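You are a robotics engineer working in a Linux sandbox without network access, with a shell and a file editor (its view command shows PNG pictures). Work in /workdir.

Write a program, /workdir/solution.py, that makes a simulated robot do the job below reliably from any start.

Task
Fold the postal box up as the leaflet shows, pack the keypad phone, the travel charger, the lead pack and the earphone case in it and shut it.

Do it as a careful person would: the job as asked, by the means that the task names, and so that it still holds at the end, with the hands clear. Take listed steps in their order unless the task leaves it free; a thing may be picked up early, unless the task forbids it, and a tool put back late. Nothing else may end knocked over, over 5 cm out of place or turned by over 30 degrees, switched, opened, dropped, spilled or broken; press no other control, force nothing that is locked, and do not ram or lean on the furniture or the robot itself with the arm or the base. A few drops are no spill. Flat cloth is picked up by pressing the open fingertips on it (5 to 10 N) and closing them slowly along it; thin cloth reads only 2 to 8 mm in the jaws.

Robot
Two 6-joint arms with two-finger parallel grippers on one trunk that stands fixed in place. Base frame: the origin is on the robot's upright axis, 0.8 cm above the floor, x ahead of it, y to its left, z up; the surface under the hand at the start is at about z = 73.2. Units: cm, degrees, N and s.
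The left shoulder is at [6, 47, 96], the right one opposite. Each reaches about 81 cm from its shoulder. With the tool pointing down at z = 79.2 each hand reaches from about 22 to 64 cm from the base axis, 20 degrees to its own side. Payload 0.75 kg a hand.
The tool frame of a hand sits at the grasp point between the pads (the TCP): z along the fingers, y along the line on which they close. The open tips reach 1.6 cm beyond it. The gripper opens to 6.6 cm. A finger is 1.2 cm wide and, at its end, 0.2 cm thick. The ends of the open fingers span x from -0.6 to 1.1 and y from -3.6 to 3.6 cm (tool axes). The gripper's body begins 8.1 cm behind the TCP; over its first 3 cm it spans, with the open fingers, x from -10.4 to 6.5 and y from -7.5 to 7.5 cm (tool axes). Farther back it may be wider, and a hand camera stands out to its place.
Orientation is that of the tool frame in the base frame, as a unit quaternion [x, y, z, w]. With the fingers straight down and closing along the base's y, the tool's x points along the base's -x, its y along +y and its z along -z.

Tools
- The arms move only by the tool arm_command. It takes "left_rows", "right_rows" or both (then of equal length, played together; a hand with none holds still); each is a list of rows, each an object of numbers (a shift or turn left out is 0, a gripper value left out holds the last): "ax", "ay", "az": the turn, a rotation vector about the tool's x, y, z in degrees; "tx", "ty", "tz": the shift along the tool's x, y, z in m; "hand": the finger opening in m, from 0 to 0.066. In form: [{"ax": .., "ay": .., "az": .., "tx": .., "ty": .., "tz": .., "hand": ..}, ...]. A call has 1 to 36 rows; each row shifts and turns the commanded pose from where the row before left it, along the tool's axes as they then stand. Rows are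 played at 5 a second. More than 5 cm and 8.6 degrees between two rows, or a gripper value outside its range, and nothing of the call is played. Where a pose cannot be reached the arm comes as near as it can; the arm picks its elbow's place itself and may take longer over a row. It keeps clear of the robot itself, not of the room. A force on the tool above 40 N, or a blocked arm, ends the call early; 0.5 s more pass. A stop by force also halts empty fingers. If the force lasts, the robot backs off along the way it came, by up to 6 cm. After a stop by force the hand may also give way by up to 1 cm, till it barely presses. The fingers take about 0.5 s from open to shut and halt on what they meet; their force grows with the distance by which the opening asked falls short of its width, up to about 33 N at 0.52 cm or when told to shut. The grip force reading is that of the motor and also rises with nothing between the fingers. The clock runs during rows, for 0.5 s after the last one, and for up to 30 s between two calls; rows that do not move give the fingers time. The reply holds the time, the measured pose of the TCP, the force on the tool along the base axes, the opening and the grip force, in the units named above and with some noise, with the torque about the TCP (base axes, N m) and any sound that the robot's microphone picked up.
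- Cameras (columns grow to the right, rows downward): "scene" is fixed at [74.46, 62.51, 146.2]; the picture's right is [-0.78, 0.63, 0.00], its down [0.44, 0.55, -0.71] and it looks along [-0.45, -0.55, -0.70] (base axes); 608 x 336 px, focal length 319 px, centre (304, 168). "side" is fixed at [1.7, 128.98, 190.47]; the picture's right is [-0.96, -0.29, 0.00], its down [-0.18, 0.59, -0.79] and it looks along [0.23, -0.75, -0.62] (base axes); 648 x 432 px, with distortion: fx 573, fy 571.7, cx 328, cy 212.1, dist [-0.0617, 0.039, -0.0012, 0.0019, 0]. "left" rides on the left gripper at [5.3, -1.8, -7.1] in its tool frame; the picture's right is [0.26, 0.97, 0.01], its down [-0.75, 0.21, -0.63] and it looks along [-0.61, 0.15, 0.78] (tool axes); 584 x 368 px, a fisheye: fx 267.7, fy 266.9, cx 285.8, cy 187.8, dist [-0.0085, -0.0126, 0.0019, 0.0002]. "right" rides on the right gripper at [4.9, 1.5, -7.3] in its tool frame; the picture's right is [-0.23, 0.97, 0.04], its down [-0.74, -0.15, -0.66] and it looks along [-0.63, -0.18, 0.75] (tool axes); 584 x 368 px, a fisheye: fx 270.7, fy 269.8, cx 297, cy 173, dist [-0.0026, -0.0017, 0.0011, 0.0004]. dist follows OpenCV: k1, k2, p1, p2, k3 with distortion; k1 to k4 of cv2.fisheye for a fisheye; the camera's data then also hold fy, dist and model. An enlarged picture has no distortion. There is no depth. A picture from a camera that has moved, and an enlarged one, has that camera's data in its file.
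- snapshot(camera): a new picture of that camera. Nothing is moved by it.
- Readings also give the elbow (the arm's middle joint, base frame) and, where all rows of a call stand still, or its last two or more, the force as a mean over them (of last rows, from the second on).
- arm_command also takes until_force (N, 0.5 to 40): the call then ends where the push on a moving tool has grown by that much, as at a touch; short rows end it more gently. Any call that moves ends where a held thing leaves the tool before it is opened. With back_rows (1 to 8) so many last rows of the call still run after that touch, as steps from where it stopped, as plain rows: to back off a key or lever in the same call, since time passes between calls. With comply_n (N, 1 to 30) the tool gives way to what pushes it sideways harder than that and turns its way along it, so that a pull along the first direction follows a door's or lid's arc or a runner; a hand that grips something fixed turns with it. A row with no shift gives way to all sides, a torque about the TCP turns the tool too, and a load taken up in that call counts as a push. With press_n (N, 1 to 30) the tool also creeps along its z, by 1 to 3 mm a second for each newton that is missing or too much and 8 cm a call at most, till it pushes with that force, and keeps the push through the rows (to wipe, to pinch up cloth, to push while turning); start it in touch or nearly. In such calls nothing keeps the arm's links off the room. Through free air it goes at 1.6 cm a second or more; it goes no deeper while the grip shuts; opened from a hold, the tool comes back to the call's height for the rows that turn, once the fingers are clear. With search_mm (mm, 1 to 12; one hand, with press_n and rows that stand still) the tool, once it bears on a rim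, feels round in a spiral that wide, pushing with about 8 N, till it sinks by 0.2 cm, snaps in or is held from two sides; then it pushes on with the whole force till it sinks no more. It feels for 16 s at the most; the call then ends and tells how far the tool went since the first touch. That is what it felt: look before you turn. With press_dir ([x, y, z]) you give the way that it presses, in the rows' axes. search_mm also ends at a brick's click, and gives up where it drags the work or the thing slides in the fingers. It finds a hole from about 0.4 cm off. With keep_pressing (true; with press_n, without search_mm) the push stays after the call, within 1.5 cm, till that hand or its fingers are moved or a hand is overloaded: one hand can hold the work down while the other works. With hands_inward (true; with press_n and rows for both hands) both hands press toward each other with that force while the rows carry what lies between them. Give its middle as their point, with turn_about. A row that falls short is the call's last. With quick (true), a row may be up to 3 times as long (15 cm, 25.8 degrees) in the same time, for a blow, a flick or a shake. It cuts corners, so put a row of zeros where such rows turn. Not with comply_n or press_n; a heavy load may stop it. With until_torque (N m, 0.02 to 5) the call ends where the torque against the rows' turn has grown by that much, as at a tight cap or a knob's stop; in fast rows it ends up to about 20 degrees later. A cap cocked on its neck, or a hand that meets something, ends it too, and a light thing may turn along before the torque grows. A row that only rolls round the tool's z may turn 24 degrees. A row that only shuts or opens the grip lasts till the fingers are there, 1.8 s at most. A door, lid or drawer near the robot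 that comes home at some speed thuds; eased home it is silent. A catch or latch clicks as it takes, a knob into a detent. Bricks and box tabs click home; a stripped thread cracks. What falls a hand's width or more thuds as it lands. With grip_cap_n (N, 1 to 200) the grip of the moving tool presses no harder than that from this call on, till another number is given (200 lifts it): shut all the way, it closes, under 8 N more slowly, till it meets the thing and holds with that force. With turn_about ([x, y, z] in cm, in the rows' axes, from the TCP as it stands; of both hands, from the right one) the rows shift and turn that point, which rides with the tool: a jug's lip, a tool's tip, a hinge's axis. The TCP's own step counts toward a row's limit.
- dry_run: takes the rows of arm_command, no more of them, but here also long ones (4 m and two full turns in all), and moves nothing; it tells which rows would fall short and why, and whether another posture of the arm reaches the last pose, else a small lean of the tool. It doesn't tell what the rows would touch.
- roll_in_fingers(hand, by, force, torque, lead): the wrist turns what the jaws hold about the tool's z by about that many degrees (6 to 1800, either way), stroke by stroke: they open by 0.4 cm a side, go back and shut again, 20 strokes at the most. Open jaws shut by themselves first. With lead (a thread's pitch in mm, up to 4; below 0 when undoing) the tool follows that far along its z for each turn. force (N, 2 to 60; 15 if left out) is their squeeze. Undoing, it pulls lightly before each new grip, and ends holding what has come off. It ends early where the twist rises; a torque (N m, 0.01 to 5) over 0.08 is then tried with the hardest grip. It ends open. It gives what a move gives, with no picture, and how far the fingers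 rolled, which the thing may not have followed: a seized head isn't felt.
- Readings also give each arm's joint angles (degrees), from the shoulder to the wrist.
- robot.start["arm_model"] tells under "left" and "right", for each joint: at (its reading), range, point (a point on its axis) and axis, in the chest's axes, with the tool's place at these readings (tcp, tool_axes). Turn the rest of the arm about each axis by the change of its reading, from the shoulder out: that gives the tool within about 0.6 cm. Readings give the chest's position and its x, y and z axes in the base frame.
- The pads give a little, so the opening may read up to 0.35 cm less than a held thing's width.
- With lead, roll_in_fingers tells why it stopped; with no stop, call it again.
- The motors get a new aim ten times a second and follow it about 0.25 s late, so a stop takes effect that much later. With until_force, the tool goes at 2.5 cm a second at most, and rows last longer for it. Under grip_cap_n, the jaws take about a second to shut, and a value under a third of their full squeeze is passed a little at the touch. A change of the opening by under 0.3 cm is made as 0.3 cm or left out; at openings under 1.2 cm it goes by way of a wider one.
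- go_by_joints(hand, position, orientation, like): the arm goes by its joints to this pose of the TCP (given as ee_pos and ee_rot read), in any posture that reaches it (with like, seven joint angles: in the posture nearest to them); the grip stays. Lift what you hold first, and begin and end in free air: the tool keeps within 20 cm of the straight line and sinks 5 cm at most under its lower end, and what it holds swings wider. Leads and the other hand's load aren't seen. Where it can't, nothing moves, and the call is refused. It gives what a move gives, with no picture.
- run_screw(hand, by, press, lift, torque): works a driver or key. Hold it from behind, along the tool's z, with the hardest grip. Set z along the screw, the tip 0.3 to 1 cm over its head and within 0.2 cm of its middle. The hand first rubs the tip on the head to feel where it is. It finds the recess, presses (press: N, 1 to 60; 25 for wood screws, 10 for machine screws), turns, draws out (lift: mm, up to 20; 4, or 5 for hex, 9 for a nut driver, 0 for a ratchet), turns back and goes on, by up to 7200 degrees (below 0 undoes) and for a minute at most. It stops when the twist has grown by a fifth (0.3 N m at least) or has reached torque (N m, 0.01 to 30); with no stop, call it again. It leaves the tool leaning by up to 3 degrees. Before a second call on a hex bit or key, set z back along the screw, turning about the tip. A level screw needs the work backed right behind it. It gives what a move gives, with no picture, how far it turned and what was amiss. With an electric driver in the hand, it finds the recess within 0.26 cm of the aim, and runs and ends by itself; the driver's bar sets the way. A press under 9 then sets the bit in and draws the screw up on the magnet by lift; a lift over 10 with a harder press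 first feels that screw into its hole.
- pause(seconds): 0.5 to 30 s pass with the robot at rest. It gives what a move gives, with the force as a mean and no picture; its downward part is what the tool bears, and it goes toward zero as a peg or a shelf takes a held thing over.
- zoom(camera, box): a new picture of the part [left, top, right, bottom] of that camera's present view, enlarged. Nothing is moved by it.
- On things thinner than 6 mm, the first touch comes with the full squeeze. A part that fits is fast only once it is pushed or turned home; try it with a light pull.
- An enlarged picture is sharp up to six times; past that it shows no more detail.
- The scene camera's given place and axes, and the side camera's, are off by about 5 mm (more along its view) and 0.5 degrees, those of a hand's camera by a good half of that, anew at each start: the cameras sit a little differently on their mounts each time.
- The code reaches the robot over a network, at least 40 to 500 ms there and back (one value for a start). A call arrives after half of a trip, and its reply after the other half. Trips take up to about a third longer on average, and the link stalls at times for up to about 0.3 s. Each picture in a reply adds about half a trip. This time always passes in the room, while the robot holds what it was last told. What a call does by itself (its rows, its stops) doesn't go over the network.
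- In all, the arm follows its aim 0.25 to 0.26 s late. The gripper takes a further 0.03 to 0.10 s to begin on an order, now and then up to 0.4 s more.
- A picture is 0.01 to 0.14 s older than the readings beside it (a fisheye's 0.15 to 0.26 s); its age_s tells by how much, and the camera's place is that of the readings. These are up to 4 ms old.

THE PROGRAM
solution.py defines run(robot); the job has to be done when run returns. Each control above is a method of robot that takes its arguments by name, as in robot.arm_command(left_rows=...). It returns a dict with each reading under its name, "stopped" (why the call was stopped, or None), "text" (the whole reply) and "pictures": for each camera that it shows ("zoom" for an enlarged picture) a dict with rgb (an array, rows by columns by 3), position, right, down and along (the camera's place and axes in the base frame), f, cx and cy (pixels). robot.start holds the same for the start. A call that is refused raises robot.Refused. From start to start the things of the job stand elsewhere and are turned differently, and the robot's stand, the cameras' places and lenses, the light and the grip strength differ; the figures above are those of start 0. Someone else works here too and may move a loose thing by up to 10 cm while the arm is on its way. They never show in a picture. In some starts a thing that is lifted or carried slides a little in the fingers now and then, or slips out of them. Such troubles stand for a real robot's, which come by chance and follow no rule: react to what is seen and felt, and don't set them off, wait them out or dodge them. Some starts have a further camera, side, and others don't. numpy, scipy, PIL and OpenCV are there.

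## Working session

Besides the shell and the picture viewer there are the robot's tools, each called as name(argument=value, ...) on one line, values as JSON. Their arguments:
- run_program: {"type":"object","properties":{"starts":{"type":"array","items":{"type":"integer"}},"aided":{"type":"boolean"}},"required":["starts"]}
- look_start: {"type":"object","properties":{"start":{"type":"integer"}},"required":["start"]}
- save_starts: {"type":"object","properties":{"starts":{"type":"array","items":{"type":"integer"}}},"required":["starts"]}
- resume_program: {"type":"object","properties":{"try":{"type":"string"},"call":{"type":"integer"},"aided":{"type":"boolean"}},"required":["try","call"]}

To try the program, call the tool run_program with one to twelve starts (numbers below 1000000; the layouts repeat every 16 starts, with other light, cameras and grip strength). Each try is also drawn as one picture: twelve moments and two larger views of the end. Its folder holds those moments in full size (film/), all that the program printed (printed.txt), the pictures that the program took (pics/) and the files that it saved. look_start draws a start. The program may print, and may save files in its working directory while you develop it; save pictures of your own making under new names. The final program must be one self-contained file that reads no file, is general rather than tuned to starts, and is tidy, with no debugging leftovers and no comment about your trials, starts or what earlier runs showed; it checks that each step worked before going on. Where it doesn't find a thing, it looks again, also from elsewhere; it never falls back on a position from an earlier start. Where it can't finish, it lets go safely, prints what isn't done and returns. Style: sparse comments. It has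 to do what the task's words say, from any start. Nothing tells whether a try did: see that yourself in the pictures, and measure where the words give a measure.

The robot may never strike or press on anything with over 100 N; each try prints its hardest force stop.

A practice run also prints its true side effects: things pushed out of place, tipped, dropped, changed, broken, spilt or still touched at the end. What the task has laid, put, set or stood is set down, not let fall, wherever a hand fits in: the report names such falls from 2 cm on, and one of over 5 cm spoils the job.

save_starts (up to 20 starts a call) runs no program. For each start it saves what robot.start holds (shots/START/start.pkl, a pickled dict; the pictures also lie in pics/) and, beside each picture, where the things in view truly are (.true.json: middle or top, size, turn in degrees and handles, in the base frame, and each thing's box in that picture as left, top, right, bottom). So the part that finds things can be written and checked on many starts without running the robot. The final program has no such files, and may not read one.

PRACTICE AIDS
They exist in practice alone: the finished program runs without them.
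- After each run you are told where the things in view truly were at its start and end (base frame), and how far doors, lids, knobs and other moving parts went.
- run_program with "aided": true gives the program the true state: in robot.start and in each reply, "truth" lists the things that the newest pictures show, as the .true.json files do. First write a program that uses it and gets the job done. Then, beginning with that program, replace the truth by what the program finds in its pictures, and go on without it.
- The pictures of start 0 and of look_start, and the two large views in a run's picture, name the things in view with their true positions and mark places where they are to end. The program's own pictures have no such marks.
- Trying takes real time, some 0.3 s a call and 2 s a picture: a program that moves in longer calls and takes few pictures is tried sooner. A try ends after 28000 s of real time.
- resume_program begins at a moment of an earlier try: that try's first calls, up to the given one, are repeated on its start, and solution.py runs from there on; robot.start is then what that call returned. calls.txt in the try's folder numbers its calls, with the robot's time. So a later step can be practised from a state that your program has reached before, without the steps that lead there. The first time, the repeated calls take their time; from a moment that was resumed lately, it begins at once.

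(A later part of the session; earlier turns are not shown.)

```bash
cd /workdir && ls -la . src runs && wc -l src/* /tmp/*.py
```

```text
.:
total 64
drwxr-xr-x  7 agent agent  4096 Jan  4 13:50 .
drwxr-xr-x 22 root  root   4096 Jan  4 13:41 ..
-rw-r--r--  1 agent agent  3101 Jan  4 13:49 boxposes.json
-rw-r--r--  1 agent agent  1775 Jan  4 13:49 geo.py
-rw-r--r--  1 agent agent   673 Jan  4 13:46 mont.py
drwxr-xr-x  2 agent agent  4096 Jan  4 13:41 pics
drwxr-xr-x 13 agent agent  4096 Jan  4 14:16 runs
drwxr-xr-x 38 agent agent  4096 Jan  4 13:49 shots
-rw-r--r--  1 agent agent 22016 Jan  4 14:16 solution.py
drwxr-xr-x  2 agent agent  4096 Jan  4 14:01 src
drwxr-xr-x  3 agent agent  4096 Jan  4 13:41 start0

runs:
total 52
drwxr-xr-x 13 agent agent 4096 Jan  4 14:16 .
drwxr-xr-x  7 agent agent 4096 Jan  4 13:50 ..
drwxr-xr-x  4 agent agent 4096 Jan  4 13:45 002_start0
drwxr-xr-x  4 agent agent 4096 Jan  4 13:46 003_start6
drwxr-xr-x  4 agent agent 4096 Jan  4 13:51 005_start6
drwxr-xr-x  4 agent agent 4096 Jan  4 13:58 006_start12
drwxr-xr-x  4 agent agent 4096 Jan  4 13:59 006_start6
drwxr-xr-x  4 agent agent 4096 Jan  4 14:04 007_start12
drwxr-xr-x  4 agent agent 4096 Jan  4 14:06 008_start12
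drwxr-xr-x  4 agent agent 4096 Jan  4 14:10 009_start12
drwxr-xr-x  4 agent agent 4096 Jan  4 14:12 010_start12
drwxr-xr-x  4 agent agent 4096 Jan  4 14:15 011_start12
drwxr-xr-x  4 agent agent 4096 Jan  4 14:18 012_start12

src:
total 40
drwxr-xr-x 2 agent agent 4096 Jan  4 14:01 .
drwxr-xr-x 7 agent agent 4096 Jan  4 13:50 ..
-rw-r--r-- 1 agent agent 3507 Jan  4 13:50 a_base.py
-rw-r--r-- 1 agent agent 2890 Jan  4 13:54 b_kin.py
-rw-r--r-- 1 agent agent 4418 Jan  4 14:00 c_box.py
-rw-r--r-- 1 agent agent 2727 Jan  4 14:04 d_arm.py
-rw-r--r-- 1 agent agent  521 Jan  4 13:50 x_dev.py
-rw-r--r-- 1 agent agent 1751 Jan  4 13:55 x_m.py
-rw-r--r-- 1 agent agent 2234 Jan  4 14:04 x_m2.py
  102 src/a_base.py
   56 src/b_kin.py
   90 src/c_box.py
   66 src/d_arm.py
   17 src/x_dev.py
   34 src/x_m.py
   40 src/x_m2.py
   58 /tmp/cal.py
   35 /tmp/cal2.py
   35 /tmp/cal3.py
   18 /tmp/cal4.py
   12 /tmp/cal5.py
    2 /tmp/calv.py
   39 /tmp/e1.py
   34 /tmp/e2.py
   36 /tmp/e3.py
   16 /tmp/kp.py
   16 /tmp/r.py
   11 /tmp/t.py
  717 total
```

```bash
cd /workdir && cat src/a_base.py src/b_kin.py src/c_box.py src/d_arm.py
```

```text
import numpy as np
import cv2
from scipy.ndimage import map_coordinates
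from scipy.optimize import least_squares
from scipy.spatial.transform import Rotation

X, Y, Z = np.eye(3)
SIDES = ('left', 'right')


def rot(axis, deg):
    return cv2.Rodrigues(np.asarray(axis, float) * np.radians(deg))[0]


def rotvec(R):
    return Rotation.from_matrix(R).as_rotvec()


def unit(v):
    v = np.asarray(v, float)
    return v / np.linalg.norm(v)


def pose(R=np.eye(3), p=(0, 0, 0)):
    T = np.eye(4)
    T[:3, :3], T[:3, 3] = R, p
    return T


def twist(v):
    return pose(cv2.Rodrigues(np.array(v[3:6], float))[0], v[:3])


def inv(T):
    return pose(T[:3, :3].T, -T[:3, :3].T @ T[:3, 3])


def apply(T, pts):
    return np.asarray(pts, float) @ T[:3, :3].T + T[:3, 3]


def blend(A, B, t):
    turn = cv2.Rodrigues(t * rotvec(A[:3, :3].T @ B[:3, :3]))[0]
    return pose(A[:3, :3] @ turn, A[:3, 3] + t * (B[:3, 3] - A[:3, 3]))


class View:
    """A picture with its camera's lens and pose."""

    def __init__(self, pic):
        self.rgb = np.ascontiguousarray(pic['rgb'])
        self.h, self.w = self.rgb.shape[:2]
        axes = np.array([pic['right'], pic['down'], pic['along']], float).T
        self.T = pose(Rotation.from_matrix(axes).as_matrix(), pic['position'])
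        self.f = np.array([pic['f'], pic.get('fy', pic['f'])], float)
        self.c = np.array([pic['cx'], pic['cy']], float) - 0.5
        self.model = pic.get('model')
        self.dist = np.array(pic.get('dist', np.zeros(5)), float)

    def pixels(self, pts, T=None):
        q = apply(inv(self.T if T is None else T), pts)
        k = self.dist
        if self.model == 'fisheye':
            r = np.hypot(q[..., 0], q[..., 1]) + 1e-9
            a = np.minimum(np.arctan2(r, q[..., 2]), 1.6)
            s = a * a
            m = q[..., :2] * (a * (1 + s * (k[0] + s * (k[1] + s * (k[2] + s * k[3])))) / r)[..., None]
        else:
            m = q[..., :2] / np.maximum(q[..., 2:], 1e-3)
            x, y = np.clip(m[..., 0], -1.2, 1.2), np.clip(m[..., 1], -1.2, 1.2)
            s = x * x + y * y
            m = m * (1 + s * (k[0] + s * (k[1] + s * k[4])))[..., None] + np.stack(
                [2 * k[2] * x * y + k[3] * (s + 2 * x * x), k[2] * (s + 2 * y * y) + 2 * k[3] * x * y], -1)
        return m * self.f + self.c

    def rays(self, px, T=None):
        m = (np.asarray(px, float) - self.c) / self.f
        k = self.dist
        if self.model == 'fisheye':
            r = np.linalg.norm(m, axis=-1) + 1e-9
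            a = r.copy()
            for _ in range(8):
                s = np.minimum(a * a, 2.5)
                a = r / (1 + s * (k[0] + s * (k[1] + s * (k[2] + s * k[3]))))
            d = np.concatenate([m * (np.sin(a) / r)[..., None], np.cos(a)[..., None]], -1)
        else:
            m = cv2.undistortPoints(m.reshape(-1, 1, 2), np.eye(3), k).reshape(m.shape)
            d = np.concatenate([m, np.ones_like(m[..., :1])], -1)
            d /= np.linalg.norm(d, axis=-1, keepdims=True)
        return d @ (self.T if T is None else T)[:3, :3].T

    def on_plane(self, px, z):
        d = self.rays(px)
        return self.T[:3, 3] + d * ((z - self.T[2, 3]) / d[..., 2:])

    def inside(self, px, margin=2):
        return ((px >= margin) & (px <= np.array([self.w, self.h]) - 1 - margin)).all(-1)

    def sample(self, pts, image=None):
        px = self.pixels(pts).astype(np.float32)
        return cv2.remap(self.rgb if image is None else image, px[..., 0], px[..., 1], cv2.INTER_LINEAR)


class Kinematics:
    """Six joints with a spherical wrist, built from the robot's own model."""

    def __init__(self, start, side):
        m = start['arm_model'][side]
        used = [i for i, r in enumerate(m['range']) if r[1] > r[0]]
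        chest = pose(np.array(start['chest axes'], float).T, start['chest position'])
        self.used = used
        self.limits = np.array(m['range'], float)[used]
        self.axis = np.array([unit(chest[:3, :3] @ m['axis'][i]) for i in used])
        self.point = apply(chest, np.array(m['point'])[used])
        self.tool = chest @ pose(Rotation.from_matrix(np.array(m['tool_axes']).T).as_matrix(), m['tcp'])
        self.tool, self.axis, self.point = self.chain(-np.array(m['at'])[used])
        self.shoulder = self.point[1]
        self.wrist = apply(inv(self.tool), self.point[4])

    def chain(self, q):
        R, t = np.eye(3), np.zeros(3)
        axes, points = [], []
        for a, p, angle in zip(self.axis, self.point, q):
            axes.append(R @ a)
            points.append(R @ p + t)
            R = R @ rot(a, angle)
            t = points[-1] - R @ p
        return pose(R, t) @ self.tool, np.array(axes), np.array(points)

    def forward(self, q):
        return self.chain(q)[0]

    def jacobian(self, q):
        T, axes, points = self.chain(q)
        return np.vstack([np.cross(axes, T[:3, 3] - points).T, axes.T])

    def inverse(self, T, near=None):
        """Joint angles for a pose; beyond reach the elbow's angle turns negative."""
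        d = apply(T, self.wrist) - self.shoulder
        upper, fore = self.point[2] - self.point[1], self.point[4] - self.point[2]
        a, b, c = np.linalg.norm(upper), np.linalg.norm(fore), np.linalg.norm(d)
        rise = np.arctan2(d[2], np.hypot(d[0], d[1]))
        over = max(c - a - b, 0) / a
        up = rise + np.arccos(np.clip((a * a + c * c - b * b) / (2 * a * c), -1, 1)) - over
        down = rise - np.arccos(np.clip((b * b + c * c - a * a) / (2 * b * c), -1, 1)) + over
        q = np.zeros(6)
        q[0] = np.degrees(np.arctan2(d[1], d[0])) * np.sign(self.axis[0, 2])
        q[1] = np.degrees(np.arctan2(upper[2], upper[0]) - up)
        q[2] = np.degrees(np.arctan2(fore[2], fore[0]) - down) - q[1]
        frame = np.array([np.cross(self.axis[4], self.axis[3]), self.axis[4], self.axis[3]]).T
        W = frame.T @ self.tool[:3, :3] @ self.forward(q)[:3, :3].T @ T[:3, :3] @ self.tool[:3, :3].T @ frame
        sign = np.sign(self.axis[5] @ self.axis[3])
        q[3:] = np.degrees([np.arctan2(W[1, 2], W[0, 2]), np.arccos(np.clip(W[2, 2], -1, 1)),
                            sign * np.arctan2(W[2, 1], -W[2, 0])])
        flipped = q * [1, 1, 1, 1, -1, 1] - np.sign(q) * [0, 0, 0, 180, 0, 180]
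        roll = 0 if near is None else near[3]
        return q if abs(q[3] - roll) <= abs(flipped[3] - roll) + (60 if near is None else 0) else flipped


# The blank's die cut, flat: x across it, y from the front wall to the lid, z up from the card's middle.
HALF = 0.14
SIDE_X, WALL_Y, EAR_Y, RIM_Y, INNER_Y, WING_X, FLAP_Y = 11.14, 8.67, 8.32, 13.55, 14.25, 10.69, 29.86


def mirrored(points):
    return points + [(-x, y) for x, y in points[::-1]]


def die_cut():
    """Panels by name: parent, a point of the crease, the way the panel extends from it, outline."""
    cut = {
        'base': (None, (0, 0), Y, mirrored([(SIDE_X, -WALL_Y), (SIDE_X, WALL_Y)])),
        'front': ('base', (0, -WALL_Y), -Y, mirrored([(11.3, -RIM_Y), (11.3, -WALL_Y)])),
        'rim': ('front', (0, -RIM_Y), -Y, mirrored([(10.9, -INNER_Y), (10.9, -RIM_Y)])),
        'inner': ('rim', (0, -INNER_Y), -Y, mirrored([(10.57, -18.77), (10.9, -INNER_Y)])),
        'back': ('base', (0, WALL_Y), Y, mirrored([(SIDE_X, WALL_Y), (SIDE_X, RIM_Y)])),
        'lid': ('back', (0, RIM_Y), Y, mirrored([(WING_X, RIM_Y), (WING_X, FLAP_Y)])),
        'flap': ('lid', (0, FLAP_Y), Y, mirrored([(10.28, FLAP_Y), (9.04, 34.06)])),
    }
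    for s, tag in ((1, '+'), (-1, '-')):
        half = {
            'side': ('base', (s * SIDE_X, 0), s * X,
                     [(SIDE_X, -EAR_Y), (16.05, -EAR_Y), (16.05, EAR_Y), (SIDE_X, EAR_Y)]),
            'front ear': ('side' + tag, (0, -EAR_Y), -Y,
                          [(11.48, -14.16), (14.86, -14.16), (15.88, -12.14), (15.88, -EAR_Y), (11.48, -EAR_Y)]),
            'back ear': ('side' + tag, (0, EAR_Y), Y,
                         [(11.48, EAR_Y), (15.88, EAR_Y), (15.88, 12.14), (14.86, 14.14), (11.48, 14.14)]),
            'wing': ('lid', (s * WING_X, 0), s * X,
                     [(WING_X, 14.3), (11.5, 14.6), (12.4, 15.1), (13.2, 15.95), (14.1, 17.4), (14.82, 18.86),
                      (14.82, 27.77), (WING_X, 29.33)]),
            'tab': ('inner', (0, -18.77), -Y, [(4.62, -19.06), (7.72, -19.06), (7.88, -18.77), (4.46, -18.77)]),
        }
        for name, (parent, crease, way, outline) in half.items():
            cut[name + tag] = (parent, crease, way, [(s * x, y) for x, y in outline][::s])
    return {name: (parent, np.array([*crease, 0.0]), way, np.array(outline))
            for name, (parent, crease, way, outline) in cut.items()}


PANELS = die_cut()
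SLOTS = [np.array([(x - 1.82, -8.07), (x - 1.82, -7.64), (x + 1.82, -7.64), (x + 1.82, -8.07)]) for x in (-6.17, 6.17)]


def panel_poses(angles):
    poses = {None: np.eye(4)}
    for name, (parent, crease, way, _) in PANELS.items():
        R = rot((way[1], -way[0], 0), angles.get(name, 0.0))
        poses[name] = poses[parent] @ pose(R, crease - R @ crease)
    return poses


def outside_by(outline, pts):
    """How far points lie outside a convex anticlockwise outline (below zero: inside)."""
    along = np.roll(outline, -1, 0) - outline
    out = np.c_[along[:, 1], -along[:, 0]] / np.linalg.norm(along, axis=1)[:, None]
    return (pts[..., :2] @ out.T - (out * outline).sum(1)).max(-1)


def edge_samples(step=0.5):
    """Points on the panels' edges: panel, place, direction, whether it is a cut edge."""
    rows = []
    for name, outline in [(n, p[3]) for n, p in PANELS.items()] + [(None, slot) for slot in SLOTS]:
        for a, b in zip(outline, np.roll(outline, -1, 0)):
            way = unit([*(b - a), 0])
            n = int(round(np.linalg.norm(b - a) / step))
            for t in (np.arange(n) + 0.5) / max(n, 1):
                p = np.array([*(a + t * (b - a)), 0])
                beyond = p + np.outer([0.05, 0.45], np.cross(way, Z))
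                covered = np.min([outside_by(v[3], beyond) for v in PANELS.values()], 0) < 0
                if name is None or not covered.any():
                    rows.append((name or 'base', p, way, 'slot' if name is None else 'cut'))
                else:
                    rows.append((name, p, way, 'crease' if covered[0] else 'slit'))
    return tuple(np.array(column) for column in zip(*rows))


EDGES = edge_samples()


def block(xs, ys, zs):
    return np.array([(x, y, z) for x in xs for y in ys for z in zs], float)


def finger_shape(sign, opening):
    """Corners of a finger's convex hull in the tool frame."""
    cuts = [(1.65, -0.22, 0.78, 0.0, 0.17), (-3.0, -2.0, 1.85, 0.48, 2.25), (-4.8, -2.7, 2.8, 0.66, 2.7),
            (-7.2, -2.0, 2.0, 0.75, 2.75)]
    return np.vstack([block((x0, x1), sign * (opening / 2 + np.array([y0, y1])), [z]) for z, x0, x1, y0, y1 in cuts])


class Failed(Exception):
    pass


class Arm:
    """One arm: maps between its readings and the true tool pose, and makes up for the joints' friction."""

    FRICTION = np.array([0.25, 0.58, 0.3, 0.15, 0.08, 0.33])
    STIFFNESS = np.array([43, 265, 227, 10, 37, 10.4])

    def __init__(self, start, side):
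        self.side, self.sign = side, 1 if side == 'left' else -1
        self.kin = Kinematics(start, side)
        self.errors = np.zeros(18)
        self.read(start)
        self.camera = inv(self.reading) @ View(start['pictures'][side]).T
        self.bias = np.array([0, -0.3, 0, 0, 0, 0])
        self.restart()

    def read(self, reply):
        self.reading = pose(Rotation.from_quat(reply[self.side + '_ee_rot']).as_matrix(), reply[self.side + '_ee_pos'])
        self.q = self.kin.inverse(self.reading, np.array(reply[self.side + '_joint angles'])[self.kin.used])
        self.opening = reply[self.side + '_grip_width']
        self.grip = reply[self.side + '_finger_force']
        self.force = np.array(reply.get(self.side + '_mean force', reply[self.side + '_force']))

    def restart(self):
        self.command, self.aim, self.push = self.reading, self.q, np.zeros(3)
        self.way = self.strain = np.zeros(6)

    def mount(self, errors=None):
        errors = self.errors if errors is None else errors
        return pose(p=self.kin.shoulder) @ twist(errors[:6]) @ pose(p=-self.kin.shoulder)

    def true_pose(self, q, errors=None):
        errors = self.errors if errors is None else errors
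        return self.mount(errors) @ self.kin.forward(q + errors[6:12])

    def camera_pose(self, q, errors=None):
        errors = self.errors if errors is None else errors
        return self.true_pose(q, errors) @ self.camera @ twist(errors[12:])

    def joints(self, T, near=None):
        return self.kin.inverse(inv(self.mount()) @ T, near) - self.errors[6:12]

    @property
    def pose(self):
        return self.true_pose(self.q)

    @property
    def goal(self):
        return self.true_pose(self.aim)

    def row(self, q, push, opening=None):
        strain = np.degrees(self.kin.jacobian(q)[:3].T @ push / 100 / self.STIFFNESS)
        self.way = np.clip(self.way + (q - self.aim) / 0.08 + (strain - self.strain) / 0.4, -1, 1)
        T = self.kin.forward(q + strain + self.way * self.FRICTION + self.bias)
        step = inv(self.command) @ T
        self.command, self.aim, self.push, self.strain = T, q, push, strain
        row = dict(zip(('tx', 'ty', 'tz', 'ax', 'ay', 'az'),
                       map(float, [*step[:3, 3] / 100, *np.degrees(rotvec(step[:3, :3]))])))
        if opening is not None:
            row['hand'] = min(float(opening) / 100, 0.066)
        return row
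```

```bash
cd /workdir && cat src/x_dev.py src/x_m2.py /tmp/calv.py /tmp/e3.py; cat /tmp/cal.py /tmp/cal5.py
```

```text
import pickle
LOG=[]
class Rec:
    def __init__(s,robot):
        s.r=robot; s.start=robot.start; s.Refused=robot.Refused; s.n=0
        LOG.append(('start',{},robot.start))
    def __getattr__(s,name):
        def f(**kw):
            s.n+=1
            r=getattr(s.r,name)(**kw)
            LOG.append((name,kw,r))
            return r
        return f
    def save(s):
        pickle.dump(LOG,open('log.pkl','wb'))
def Tof(r,side):
    return pose(Rotation.from_quat(r[side+'_ee_rot']).as_matrix(),r[side+'_ee_pos'])
np.set_printoptions(precision=2,suppress=True,linewidth=170)
DOWN=np.diag([-1.,1,-1])
TIP=np.array([0.28,0,1.65])
def aim(head,tilt,roll=0):
    return rot(Z,head)@rot(Y,-tilt)@DOWN@rot(Z,roll)
def at(R,p,pt=TIP): return pose(R,np.asarray(p)-R@pt)
class M:
    def __init__(s,robot):
        s.robot=robot; s.A={k:Arm(robot.start,k) for k in SIDES}; s.r=robot.start; s.T={}
        s.tr(s.r)
    def tr(s,r):
        s.T={t['name'].replace('postal box ',''):t for t in r.get('truth',[])}
    def ang(s): return {k:t['now'] for k,t in s.T.items() if abs(t.get('now',0))>0.5},[s.T.get('postal box',{}).get(k) for k in('centre','yaw','tilt')]
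    def play(s,a,qs,hand=None,hold=0,push=None,**kw):
        p0=a.push;p1=p0 if push is None else np.asarray(push,float)
        n=int(np.abs(np.degrees(a.kin.jacobian(qs[-1])[:3].T@(p1-p0)/100/a.STIFFNESS)).max()/1.0)+1
        qs=list(qs)+[qs[-1]]*max(0,n-len(qs))
        rows=[a.row(q,p0+(p1-p0)*(i+1)/len(qs),hand) for i,q in enumerate(qs)]+[{'tx':0}]*hold
        for i in range(0,len(rows),36):
            s.r=s.robot.arm_command(**{a.side+'_rows':rows[i:i+36]},**kw)
            if s.r['stopped'] or 'short' in s.r['text']: print('!!',s.r['stopped'],[l for l in s.r['text'].split('\n') if 'short' in l])
        for b in s.A.values(): b.read(s.r)
        s.tr(s.r)
    def joint(s,a,T,**kw):
        p=a.aim;b=a.joints(T);print('joint',a.side,b)
        n=int(max(np.abs(b-p)[:3].sum()/3,np.abs(b-p).sum()/6))+1
        s.play(a,[p+(b-p)*(i+1)/n for i in range(n)],**kw)
    def go(s,a,*Ts,step=2,astep=5,**kw):
        A=a.goal;qs=[a.aim]
        for T in Ts:
            n=int(max(np.linalg.norm(T[:3,3]-A[:3,3])/step,np.degrees(np.linalg.norm(rotvec(A[:3,:3].T@T[:3,:3])))/astep))+1
            for i in range(n): qs.append(a.joints(blend(A,T,(i+1)/n),qs[-1]))
            A=T
        s.play(a,qs[1:],**kw)
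    def trim(s,a,n=2):
        for i in range(n):
            a.bias=a.bias+0.8*(a.aim-a.q); s.play(a,[a.aim])
    def zoom(s,cam,p,r=20):
        V=View(s.robot.start['pictures'][cam]);u=V.pixels(p);w=r*V.f[0]/np.linalg.norm(p-V.T[:3,3])
        r=s.robot.zoom(camera=cam,box=[int(max(u[0]-w,0)),int(max(u[1]-w*.6,0)),int(min(u[0]+w,V.w)),int(min(u[1]+w*.6,V.h))]);s.tr(r)
CAL={(12, 'left'): [0.12651, -0.26467, -0.00448, -0.0008, -0.00153, -0.00057, 0.13581, 0.24641, -0.16618, -0.49828, 0.54536, -0.68307, -0.16982, 0.21976, -0.01491, -0.00207, -0.00302, -0.00179], (12, 'right'): [0.53076, -0.1911, 0.05766, 0.00095, -0.00261, 0.00029, 0.06955, 0.1536, 0.14612, -0.1584, 1.26543, 0.00828, -0.27429, -0.09272, -0.52204, 0.00151, -0.00372, -0.00254], (6, 'left'): [0.46623, 0.02803, -0.18389, -0.00399, 0.01006, 0.00209, -0.51953, -0.37763, -0.35425, 2.2354, 1.60172, 1.57278, -0.02514, 0.26676, -0.63874, -0.00055, -0.00305, -0.00343], (6, 'right'): [0.14425, -0.31181, -0.11762, 0.00338, 0.00384, -0.00199, -0.49466, -0.10195, -0.37114, 1.93003, 0.96885, 0.37216, -0.14302, -0.17928, -0.20196, 0.00147, -0.00142, -0.00051]}
BP={"0": [42.24342930893371, -13.599978409402022, 73.3026316477969, -0.056933630209528456], "1": [44.154311888022576, -1.0020343914353524, 75.09876437976212, -3.006502384702446], "2": [38.7022319818678, -1.3471153042719397, 73.99876082865251, 2.4423262069618303], "3": [38.63442210253319, 10.21774573708027, 75.09878273536515, -3.12990369921969], "4": [31.376313483929426, -5.265292229018171, 74.59880402917396, 2.706367838726521], "5": [49.45014769876234, -2.5424866902239343, 74.69868064001318, 3.133636183489012], "6": [42.55829197674073, 4.774613821153933, 74.99868064001318, -2.9718095221560072], "7": [40.78734444978107, -4.360707943108518, 74.79882238504204, 3.084194170171091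], "8": [45.32413259376482, -1.312641870315468, 73.99878273536515, 2.949442507561266], "9": [32.43123799182115, 2.5423176192271515, 74.90254318080916, -2.860633216505571], "10": [41.2767256905909, 9.271045041585785, 73.79868064001317, -3.060174935189611], "11": [37.87360216309793, -7.591649751195791, 74.40240905567379, 2.7517338958206867], "12": [42.197937026461155, -2.061483737580797, 73.59878273536515, -3.0799986582648895], "13": [38.62747341544558, -0.5003923337867108, 73.70243840255203, 2.9732624323342036], "14": [47.62704602167238, 4.478148981108872, 73.49869349552475, 2.8752873136082258], "15": [41.7767130159723, 1.7390816239800226, 73.60235416393657, -3.0547235834467865], "16": [42.24802122530284, -13.604362769665494, 73.30249044852586, -0.05684853465598145], "17": [44.153612563030244, -1.0092612841182793, 75.09868064001317, -3.0072730779775196], "18": [38.699743982592565, -1.3448120931659902, 73.99876822246252, 2.442274374793166], "19": [38.63387556469086, 10.226511415521447, 75.09876437976212, -3.1297627809270616], "20": [31.376313483954586, -5.265292229010681, 74.59880402917396, 2.7063678387252854], "21": [49.44660508913732, -2.5572243676094457, 74.69876437976212, 3.133421869528205], "22": [42.55559159157243, 4.773672387996188, 74.99876437976212, -2.972108455449414], "23": [40.79197409838682, -4.359854528153966, 74.7987608286525, 3.0838991001773275], "24": [45.32556279773837, -1.2987760212100496, 73.99869349552475, 2.950250644142979], "25": [32.433641074559766, 2.5433116627491588, 74.90246808346583, -2.860712347921361], "26": [41.27557092840214, 9.273674498503748, 73.79878325774129, -3.059815459318362], "27": [37.87603134577513, -7.59454666345583, 74.40249080414539, 2.751617648957075], "28": [42.19853067159728, -2.0574775439815896, 73.59868064001317, -3.0801055310345853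], "29": [38.62855260988004, -0.49793469402604074, 73.70235416393658, 2.9733233024738044], "30": [47.62624081552959, 4.482493660648216, 73.49878273536515, 2.8752552312984374], "31": [41.77160473353748, 1.730993812603508, 73.60246808346582, -3.0549988781653634], "32": [42.24035697307608, -13.60984926510811, 73.30249597381496, -0.05708445453696435], "34": [38.70119704956062, -1.330616772365836, 73.99880402917397, 2.442571822664732], "36": [31.377275705206188, -5.261463485194044, 74.59892008894218, 2.7062281784227635], "48": [42.24232597171528, -13.603372416490455, 73.30264964123765, -0.057017962163626486]}
def run(robot):
    robot=Rec(robot); m=M(robot)
    L,R=m.A['left'],m.A['right']
    for a in (L,R): a.errors=np.array(CAL[12,a.side])
    b=BP['12'];B=pose(rot(Z,np.degrees(b[3])),b[:3])
    P=lambda *p:apply(B,p)
    D=lambda *p:B[:3,:3]@np.array(p,float)
    tp=np.array([.28,-3.3,1.65])
    def st(a,tag):
        dq=a.kin.inverse(a.command,a.q)-a.q;J=a.kin.jacobian(a.q)
        print(tag,'aim',apply(inv(B)@a.goal,tp)[::2],'is',apply(inv(B)@a.pose,tp)[::2],'Flat %.1f'%(np.radians(dq[0])*43/np.linalg.norm(J[:3,0])*100),a.force[2],m.ang()[0])
    try:
        m.joint(L,at(aim(-70,0,0),[28,20,92]),hand=6.6)
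        Rr=aim(50,35,0)
        m.joint(R,at(Rr,P(-8,5,8)),hand=6.6);m.go(R,at(Rr,P(-8,5,1.5)));m.trim(R,1)
        m.go(R,at(Rr,P(-8,5,0.3)),step=.3)
        m.play(R,[R.aim],push=(0,0,-4))
        m.go(R,at(Rr,P(-6.5,5,0.3)),step=.3,push=D(1.8,0,-4));print(m.ang(),apply(inv(B)@R.pose,TIP))
        m.play(R,[R.q],push=(0,0,-18))
        c=np.array(m.T['postal box']['centre']);B[:2,3]=c[:2];B[:3,:3]=rot(Z,m.T['postal box']['yaw']);print(m.ang())
        Rl=rot(D(0,1,0),13)@aim(-86,5,0)
        A=lambda x,z:at(Rl,P(x,-5,z),tp)
        m.joint(L,A(16.5,8));m.go(L,A(16.5,1.2));m.trim(L,1);st(L,'L')
        m.go(L,A(16.3,-.5),A(15.6,-1.5),step=.5);st(L,'L')
        m.go(L,A(15.4,-1.5),push=D(-3,0,0));st(L,'L')
        for x,z in ((15.3,-.5),(15,.5),(14.4,1.5)):
            m.go(L,A(x,z),step=.3);st(L,'L')
        m.go(L,A(17,1.5),push=(0,0,0),step=.5);st(L,'L')
        m.go(L,A(16.3,-.5),A(15.6,-1),A(15,-.5),A(14.5,.5),A(14,1.5),A(13.5,2.5),step=.3);st(L,'L')
        for x in (14,15,16,14,13,12,13,14,16,12,11,10,11,12,16,10,9,8,16):
            m.go(L,A(x,2.5),step=.6);st(L,'L')
        m.zoom('scene',P(5,0,0))
        for t in (1,10,30):
            m.tr(robot.pause(seconds=t));print(t,m.ang())
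    finally:
        robot.save()
for f in ('a_base','b_kin','c_box','x_dev','x_m'): exec(open(f'src/{f}.py').read())
import json,sys
from scipy.spatial import cKDTree
def fmask(V,T,op,grow=14):
    m=np.zeros((V.h,V.w),np.uint8)
    for s in (1,-1):
        F=finger_shape(s,op)
        F=np.vstack([F[:-4]+t*(F[4:]-F[:-4]) for t in (0,.25,.5,.75,1)])
        cv2.fillConvexPoly(m,cv2.convexHull(V.pixels(apply(T,F)).astype(np.int32)),1)
    m|=(V.rgb.max(-1)<4).astype(np.uint8)
    return cv2.dilate(m,cv2.getStructuringElement(cv2.MORPH_ELLIPSE,(2*grow+1,)*2))>0
def fit(V,T,op,B):
    bad=fmask(V,T,op)
    im=cv2.GaussianBlur(V.rgb.astype(np.float32),(0,0),0.8)
    F=im[...,0]-0.5*im[...,2]
    ch=(im[...,0]-im[...,2])/(im.sum(-1)+30)
    sel=EDGES[3]=='cut'
    P=EDGES[1][sel].copy();W=EDGES[2][sel];O=np.cross(W,Z)
    C=inv(B)@V.T
    for R in (45,35,25,15,8,4,3):
        P[:,2]=np.where(((C[:3,3]-P)*O).sum(1)>0,0.0,HALF)
        u=V.pixels(P,C);t=V.pixels(P+0.1*W,C)-u;t/=np.linalg.norm(t,axis=1)[:,None]
        n=np.c_[t[:,1],-t[:,0]];n*=np.sign(((V.pixels(P+0.1*O,C)-u)*n).sum(1))[:,None]
        s=np.arange(-R-4,R+4.1,0.5)
        q=u[:,None]+s[None,:,None]*n[:,None]
        co=[q[...,1],q[...,0]]
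        f=map_coordinates(F,co,order=1);c=map_coordinates(ch,co,order=1);b=map_coordinates(bad.astype(float),co,order=1,cval=1)
        g=(f[:,6:-10]-f[:,10:-6])*(b[:,:-16]+b[:,16:]<0.1)*(c[:,:-16]>0.07)*(f[:,16:]<0.6*f[:,:-16])
        k=np.clip(g.argmax(1),1,g.shape[1]-2);i=np.arange(len(k))
        ok=(g[i,k]>12)&(g[i,k-1]>0)&(g[i,k+1]>0)
        d=s[k+8]+0.5*np.clip(0.5*(g[i,k-1]-g[i,k+1])/np.minimum(g[i,k-1]-2*g[i,k]+g[i,k+1],-1e-6),-1,1)
        tgt=u+n*d[:,None]
        def res(x): return ((V.pixels(P[ok],C@twist(x))-tgt[ok])*n[ok]).sum(1)
        if ok.sum()<20: return None
        r=least_squares(res,np.zeros(6),loss='cauchy',f_scale=max(R/8,0.5),x_scale=[1,1,1,.05,.05,.05])
        C=C@twist(r.x)
    return B@C,(np.abs(r.fun)<1).sum(),np.median(np.abs(r.fun)),r.jac.T@r.jac,u,bad
if __name__=='__main__':
  out=[];ims=[]
  for d in sys.argv[1:]:
    L=pickle.load(open(d+'/log.pkl','rb'))
    b=json.load(open('boxposes.json'))[str(int(d.split('start')[1])%16)];B=pose(rot(Z,np.degrees(b[3])),b[:3])
    for n,k,r in L:
        if 'left_ee_pos' in r: last=r
        if n=='snapshot':
            s=k['camera'];V=View(r['pictures'][s]);T=Tof(last,s)
            o=fit(V,T,last[s+'_grip_width'],B)
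            if o is None: continue
            C,cnt,med,H,u,bad=o
            E=inv(T)@C@inv(V.T)@T
            q=np.array(last[s+'_joint angles'])[[0,1,3,4,5,6]]
            if len(out)%3==0:print(s[0],cnt,round(med,2),q.round(0),(T@E)[:3,3]-T[:3,3],np.degrees(rotvec(E[:3,:3])).round(1),(inv(T)@V.T)[:3,3])
            out.append(dict(run=d,side=s,q=q,T=T,V=V.T,C=C,H=H,cnt=cnt,med=med,r={k:v for k,v in last.items() if k not in('pictures','text','truth')}))
            im=V.rgb.copy();im[bad]//=2
            for p in u: cv2.circle(im,tuple(np.round(p).astype(int)),1,(0,255,0),-1)
            ims.append(im)
  pickle.dump(out,open('/tmp/cal.pkl','wb'))
  cv2.imwrite('/tmp/a.png',np.vstack([np.hstack(ims[i*21:i*21+21:7]) for i in range(2)])[...,::-1])
for f in ('a_base','b_kin','c_box','d_arm','x_dev','x_m2'): exec(open(f'src/{f}.py').read())
O=pickle.load(open('/tmp/cal.pkl','rb'));out={}
for run in sorted({o['run'] for o in O}):
  st=pickle.load(open(run+'/log.pkl','rb'))[0][2]
  for s in SIDES:
    a=Arm(st,s);D=[o for o in O if o['run']==run and o['side']==s and o['cnt']>70]
    for o in D:
        o['q']=a.kin.inverse(o['T'],o['q']);o['L']=np.linalg.cholesky(np.linalg.inv(np.linalg.inv(o['H'])*0.4**2+np.diag([.02**2]*3+[.0005**2]*3))).T
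    sg=np.r_[[.4]*3,[.006]*3,.7,.7,.7,2,2,2,[.35]*3,[.005]*3]
    r=least_squares(lambda x:np.concatenate([o['L']@np.r_[(E:=inv(o['C'])@a.camera_pose(o['q'],x*sg))[:3,3],rotvec(E[:3,:3])] for o in D]+[x]),np.zeros(18),loss='soft_l1',f_scale=2)
    out[int(run.split('start')[1]),s]=[round(float(v),5) for v in r.x*sg]
open('/tmp/calv.py','w').write('CAL='+repr(out)+'\nBP='+open('boxposes.json').read()+'\n')
```

View /workdir/start0/pics/000_scene.png

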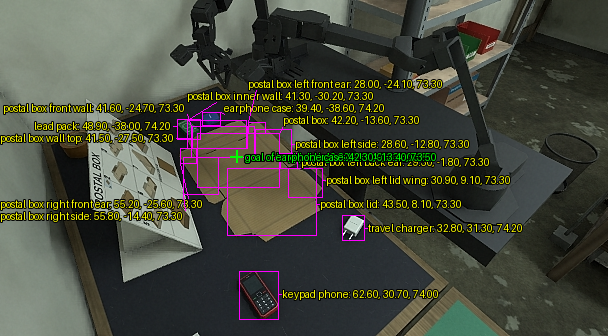

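```bash
cd /workdir && ls runs/012_start12 runs/012_start12/film runs/012_start12/pics runs/003_start6/pics pics | head -100; cat runs/012_start12/printed.txt; cat geo.py; cat shots/12/*.true.json | head -c 5000; ls shots/12
```

```text
pics:

runs/003_start6/pics:
000_left.json
000_left.png
000_right.json
000_right.png
000_scene.json
000_scene.png
000_side.json
000_side.png
001_zoom.json
001_zoom.png
002_zoom.json
002_zoom.png
003_zoom.json
003_zoom.png
004_zoom.json
004_zoom.png
005_zoom.json
005_zoom.png
006_zoom.json
006_zoom.png
007_zoom.json
007_zoom.png
008_zoom.json
008_zoom.png
009_zoom.json
009_zoom.png
010_zoom.json
010_zoom.png
011_zoom.json
011_zoom.png

runs/012_start12:
calls.txt
film
film.png
log.pkl
pics
printed.txt
solution.py

runs/012_start12/film:
00_0s.png
01_6s.png
02_18s.png
03_25s.png
04_30s.png
05_37s.png
06_48s.png
07_55s.png
08_61s.png
09_69s.png
10_112s.png
11_112s.png

runs/012_start12/pics:
000_left.json
000_left.png
000_right.json
000_right.png
000_scene.json
000_scene.png
000_side.json
000_side.png
049_zoom.json
049_zoom.png
joint left [ 50.71   2.54 111.19   0.52  65.77 -18.51]
joint right [ 40.82  37.38  86.58  14.37  20.61 -20.69]
({}, [[41.0, -2.2, 73.6], -176.0, 0]) [-6.65  5.03  0.52]
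({}, [[40.9, -2.3, 73.6], -176.0, 0])
joint left [ 69.48  31.31  88.97 -13.43  51.45  -8.43]
L aim [16.49  1.2 ] is [16.22  1.31] Flat 0.8 3.0 {}
L aim [15.59 -1.5 ] is [15.71 -1.36] Flat -0.4 4.5 {}
L aim [15.39 -1.5 ] is [15.65 -1.37] Flat -3.7 6.0 {}
L aim [15.29 -0.5 ] is [15.55 -0.92] Flat -3.9 -9.2 {'right side': 5.4}
L aim [14.99  0.5 ] is [15.29 -0.26] Flat -4.0 -10.8 {'right side': 13.4}
L aim [14.39  1.5 ] is [14.84  0.7 ] Flat -4.0 -9.7 {'right side': 25.3}
L aim [16.99  1.5 ] is [16.81  1.41] Flat 0.5 -5.2 {'right side': 9.0}
L aim [13.49  2.5 ] is [14.52  1.66] Flat -1.6 -11.3 {'right side': 35.6}
L aim [13.99  2.5 ] is [14.44  1.8 ] Flat -0.1 -10.7 {'right side': 37.4}
L aim [14.99  2.5 ] is [15.15  2.13] Flat 0.2 -8.7 {'right side': 28.8}
L aim [15.99  2.5 ] is [15.8   2.46] Flat 0.7 -5.0 {'right side': 14.8}
L aim [13.99  2.5 ] is [13.96  2.72] Flat -0.1 2.8 {'right side': 14.8}
L aim [12.99  2.5 ] is [13.    2.62] Flat -0.2 2.5 {'right side': 14.8}
L aim [11.99  2.5 ] is [12.03  2.66] Flat -0.2 2.2 {'right side': 14.8}
L aim [12.99  2.5 ] is [12.87  2.5 ] Flat 0.6 -5.9 {'right side': 14.8}
L aim [13.99  2.5 ] is [13.83  2.48] Flat 0.6 -4.7 {'right side': 14.8}
L aim [15.99  2.5 ] is [15.75  2.55] Flat 0.6 -5.2 {'right side': 14.8}
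L aim [11.99  2.5 ] is [12.02  2.63] Flat -0.2 2.2 {'right side': 14.8}
L aim [10.99  2.5 ] is [11.03  2.64] Flat -0.3 1.1 {'right side': 14.8}
L aim [9.99 2.5 ] is [9.94 2.65] Flat -0.1 2.5 {'right side': 14.8}
L aim [10.99  2.5 ] is [10.91  2.52] Flat 0.6 -5.3 {'right side': 14.8}
L aim [11.99  2.5 ] is [11.78  2.57] Flat 0.8 -5.7 {'right side': 14.8}
L aim [15.99  2.5 ] is [15.8   2.53] Flat 0.7 -4.1 {'right side': 14.8}
L aim [9.99 2.5 ] is [10.01  2.63] Flat -0.2 2.7 {'right side': 14.8}
L aim [8.99 2.5 ] is [9.  2.6] Flat -0.2 2.3 {'right side': 14.8}
L aim [7.99 2.5 ] is [7.96 2.66] Flat -0.1 2.0 {'right side': 14.8}
L aim [15.99  2.5 ] is [15.76  2.55] Flat 0.8 -5.6 {'right side': 14.8}
1 ({'right side': 14.8}, [[41.1, -2.2, 73.6], -177.0, 0])
10 ({'right side': 14.8}, [[41.1, -2.2, 73.6], -177.0, 0])
30 ({'right side': 14.8}, [[41.1, -2.2, 73.6], -177.0, 0])
import json,glob,numpy as np,os,pickle
from scipy.optimize import least_squares
def truth(s):
    T={}
    for f in glob.glob(f'shots/{s}/pics/*.true.json'):
        for t in json.load(open(f))['things']: T[t['name']]=t
    return T
if __name__=='__main__':
    S=sorted(int(x) for x in os.listdir('shots'))
    obs=[];keys={}
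    for i,s in enumerate(S):
        T=truth(s)
        d=pickle.load(open(f'shots/{s}/start.pkl','rb'))
        if s>=16: print(s,s%16,T['postal box']['centre'],T['postal box']['yaw'],T['postal box']['size'],T.get('keypad phone',{}).get('centre'),T.get('keypad phone',{}).get('size'),list(d['pictures']),d['pictures']['scene']['position'])
        for n,t in T.items():
            if not n.startswith('postal'): continue
            for k in ('centre','pivot','handles','top'):
                if k in t:
                    p=np.array(t[k]).reshape(-1,3)[0]
                    obs.append((i,keys.setdefault((n,k),len(keys)),p))
    x0=np.concatenate([np.r_[truth(s)['postal box']['centre'],np.radians(truth(s)['postal box']['yaw'])] for s in S]+[np.zeros(3*len(keys))])
    I=np.array([o[0] for o in obs]);K=np.array([o[1] for o in obs]);P=np.array([o[2] for o in obs])
    def f(x):
        B=x[:4*len(S)].reshape(-1,4);L=x[4*len(S):].reshape(-1,3)
        b=B[I];l=L[K];c,s=np.cos(b[:,3]),np.sin(b[:,3])
        q=b[:,:3]+np.c_[c*l[:,0]-s*l[:,1],s*l[:,0]+c*l[:,1],l[:,2]]
        return np.r_[(q-P).ravel(),100*L[keys['postal box','centre']],100*L[keys['postal box lid','centre']][0]]
    r=least_squares(f,x0)
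    L=r.x[4*len(S):].reshape(-1,3)
    for k in sorted(keys): print(k,L[keys[k]].round(2),(K==keys[k]).sum())
    print(np.abs(r.fun).max())
    json.dump({s:list(r.x[4*i:4*i+4]) for i,s in enumerate(S)},open('boxposes.json','w'))
pics
start.pklcat: 'shots/12/*.true.json': No such file or directory
```

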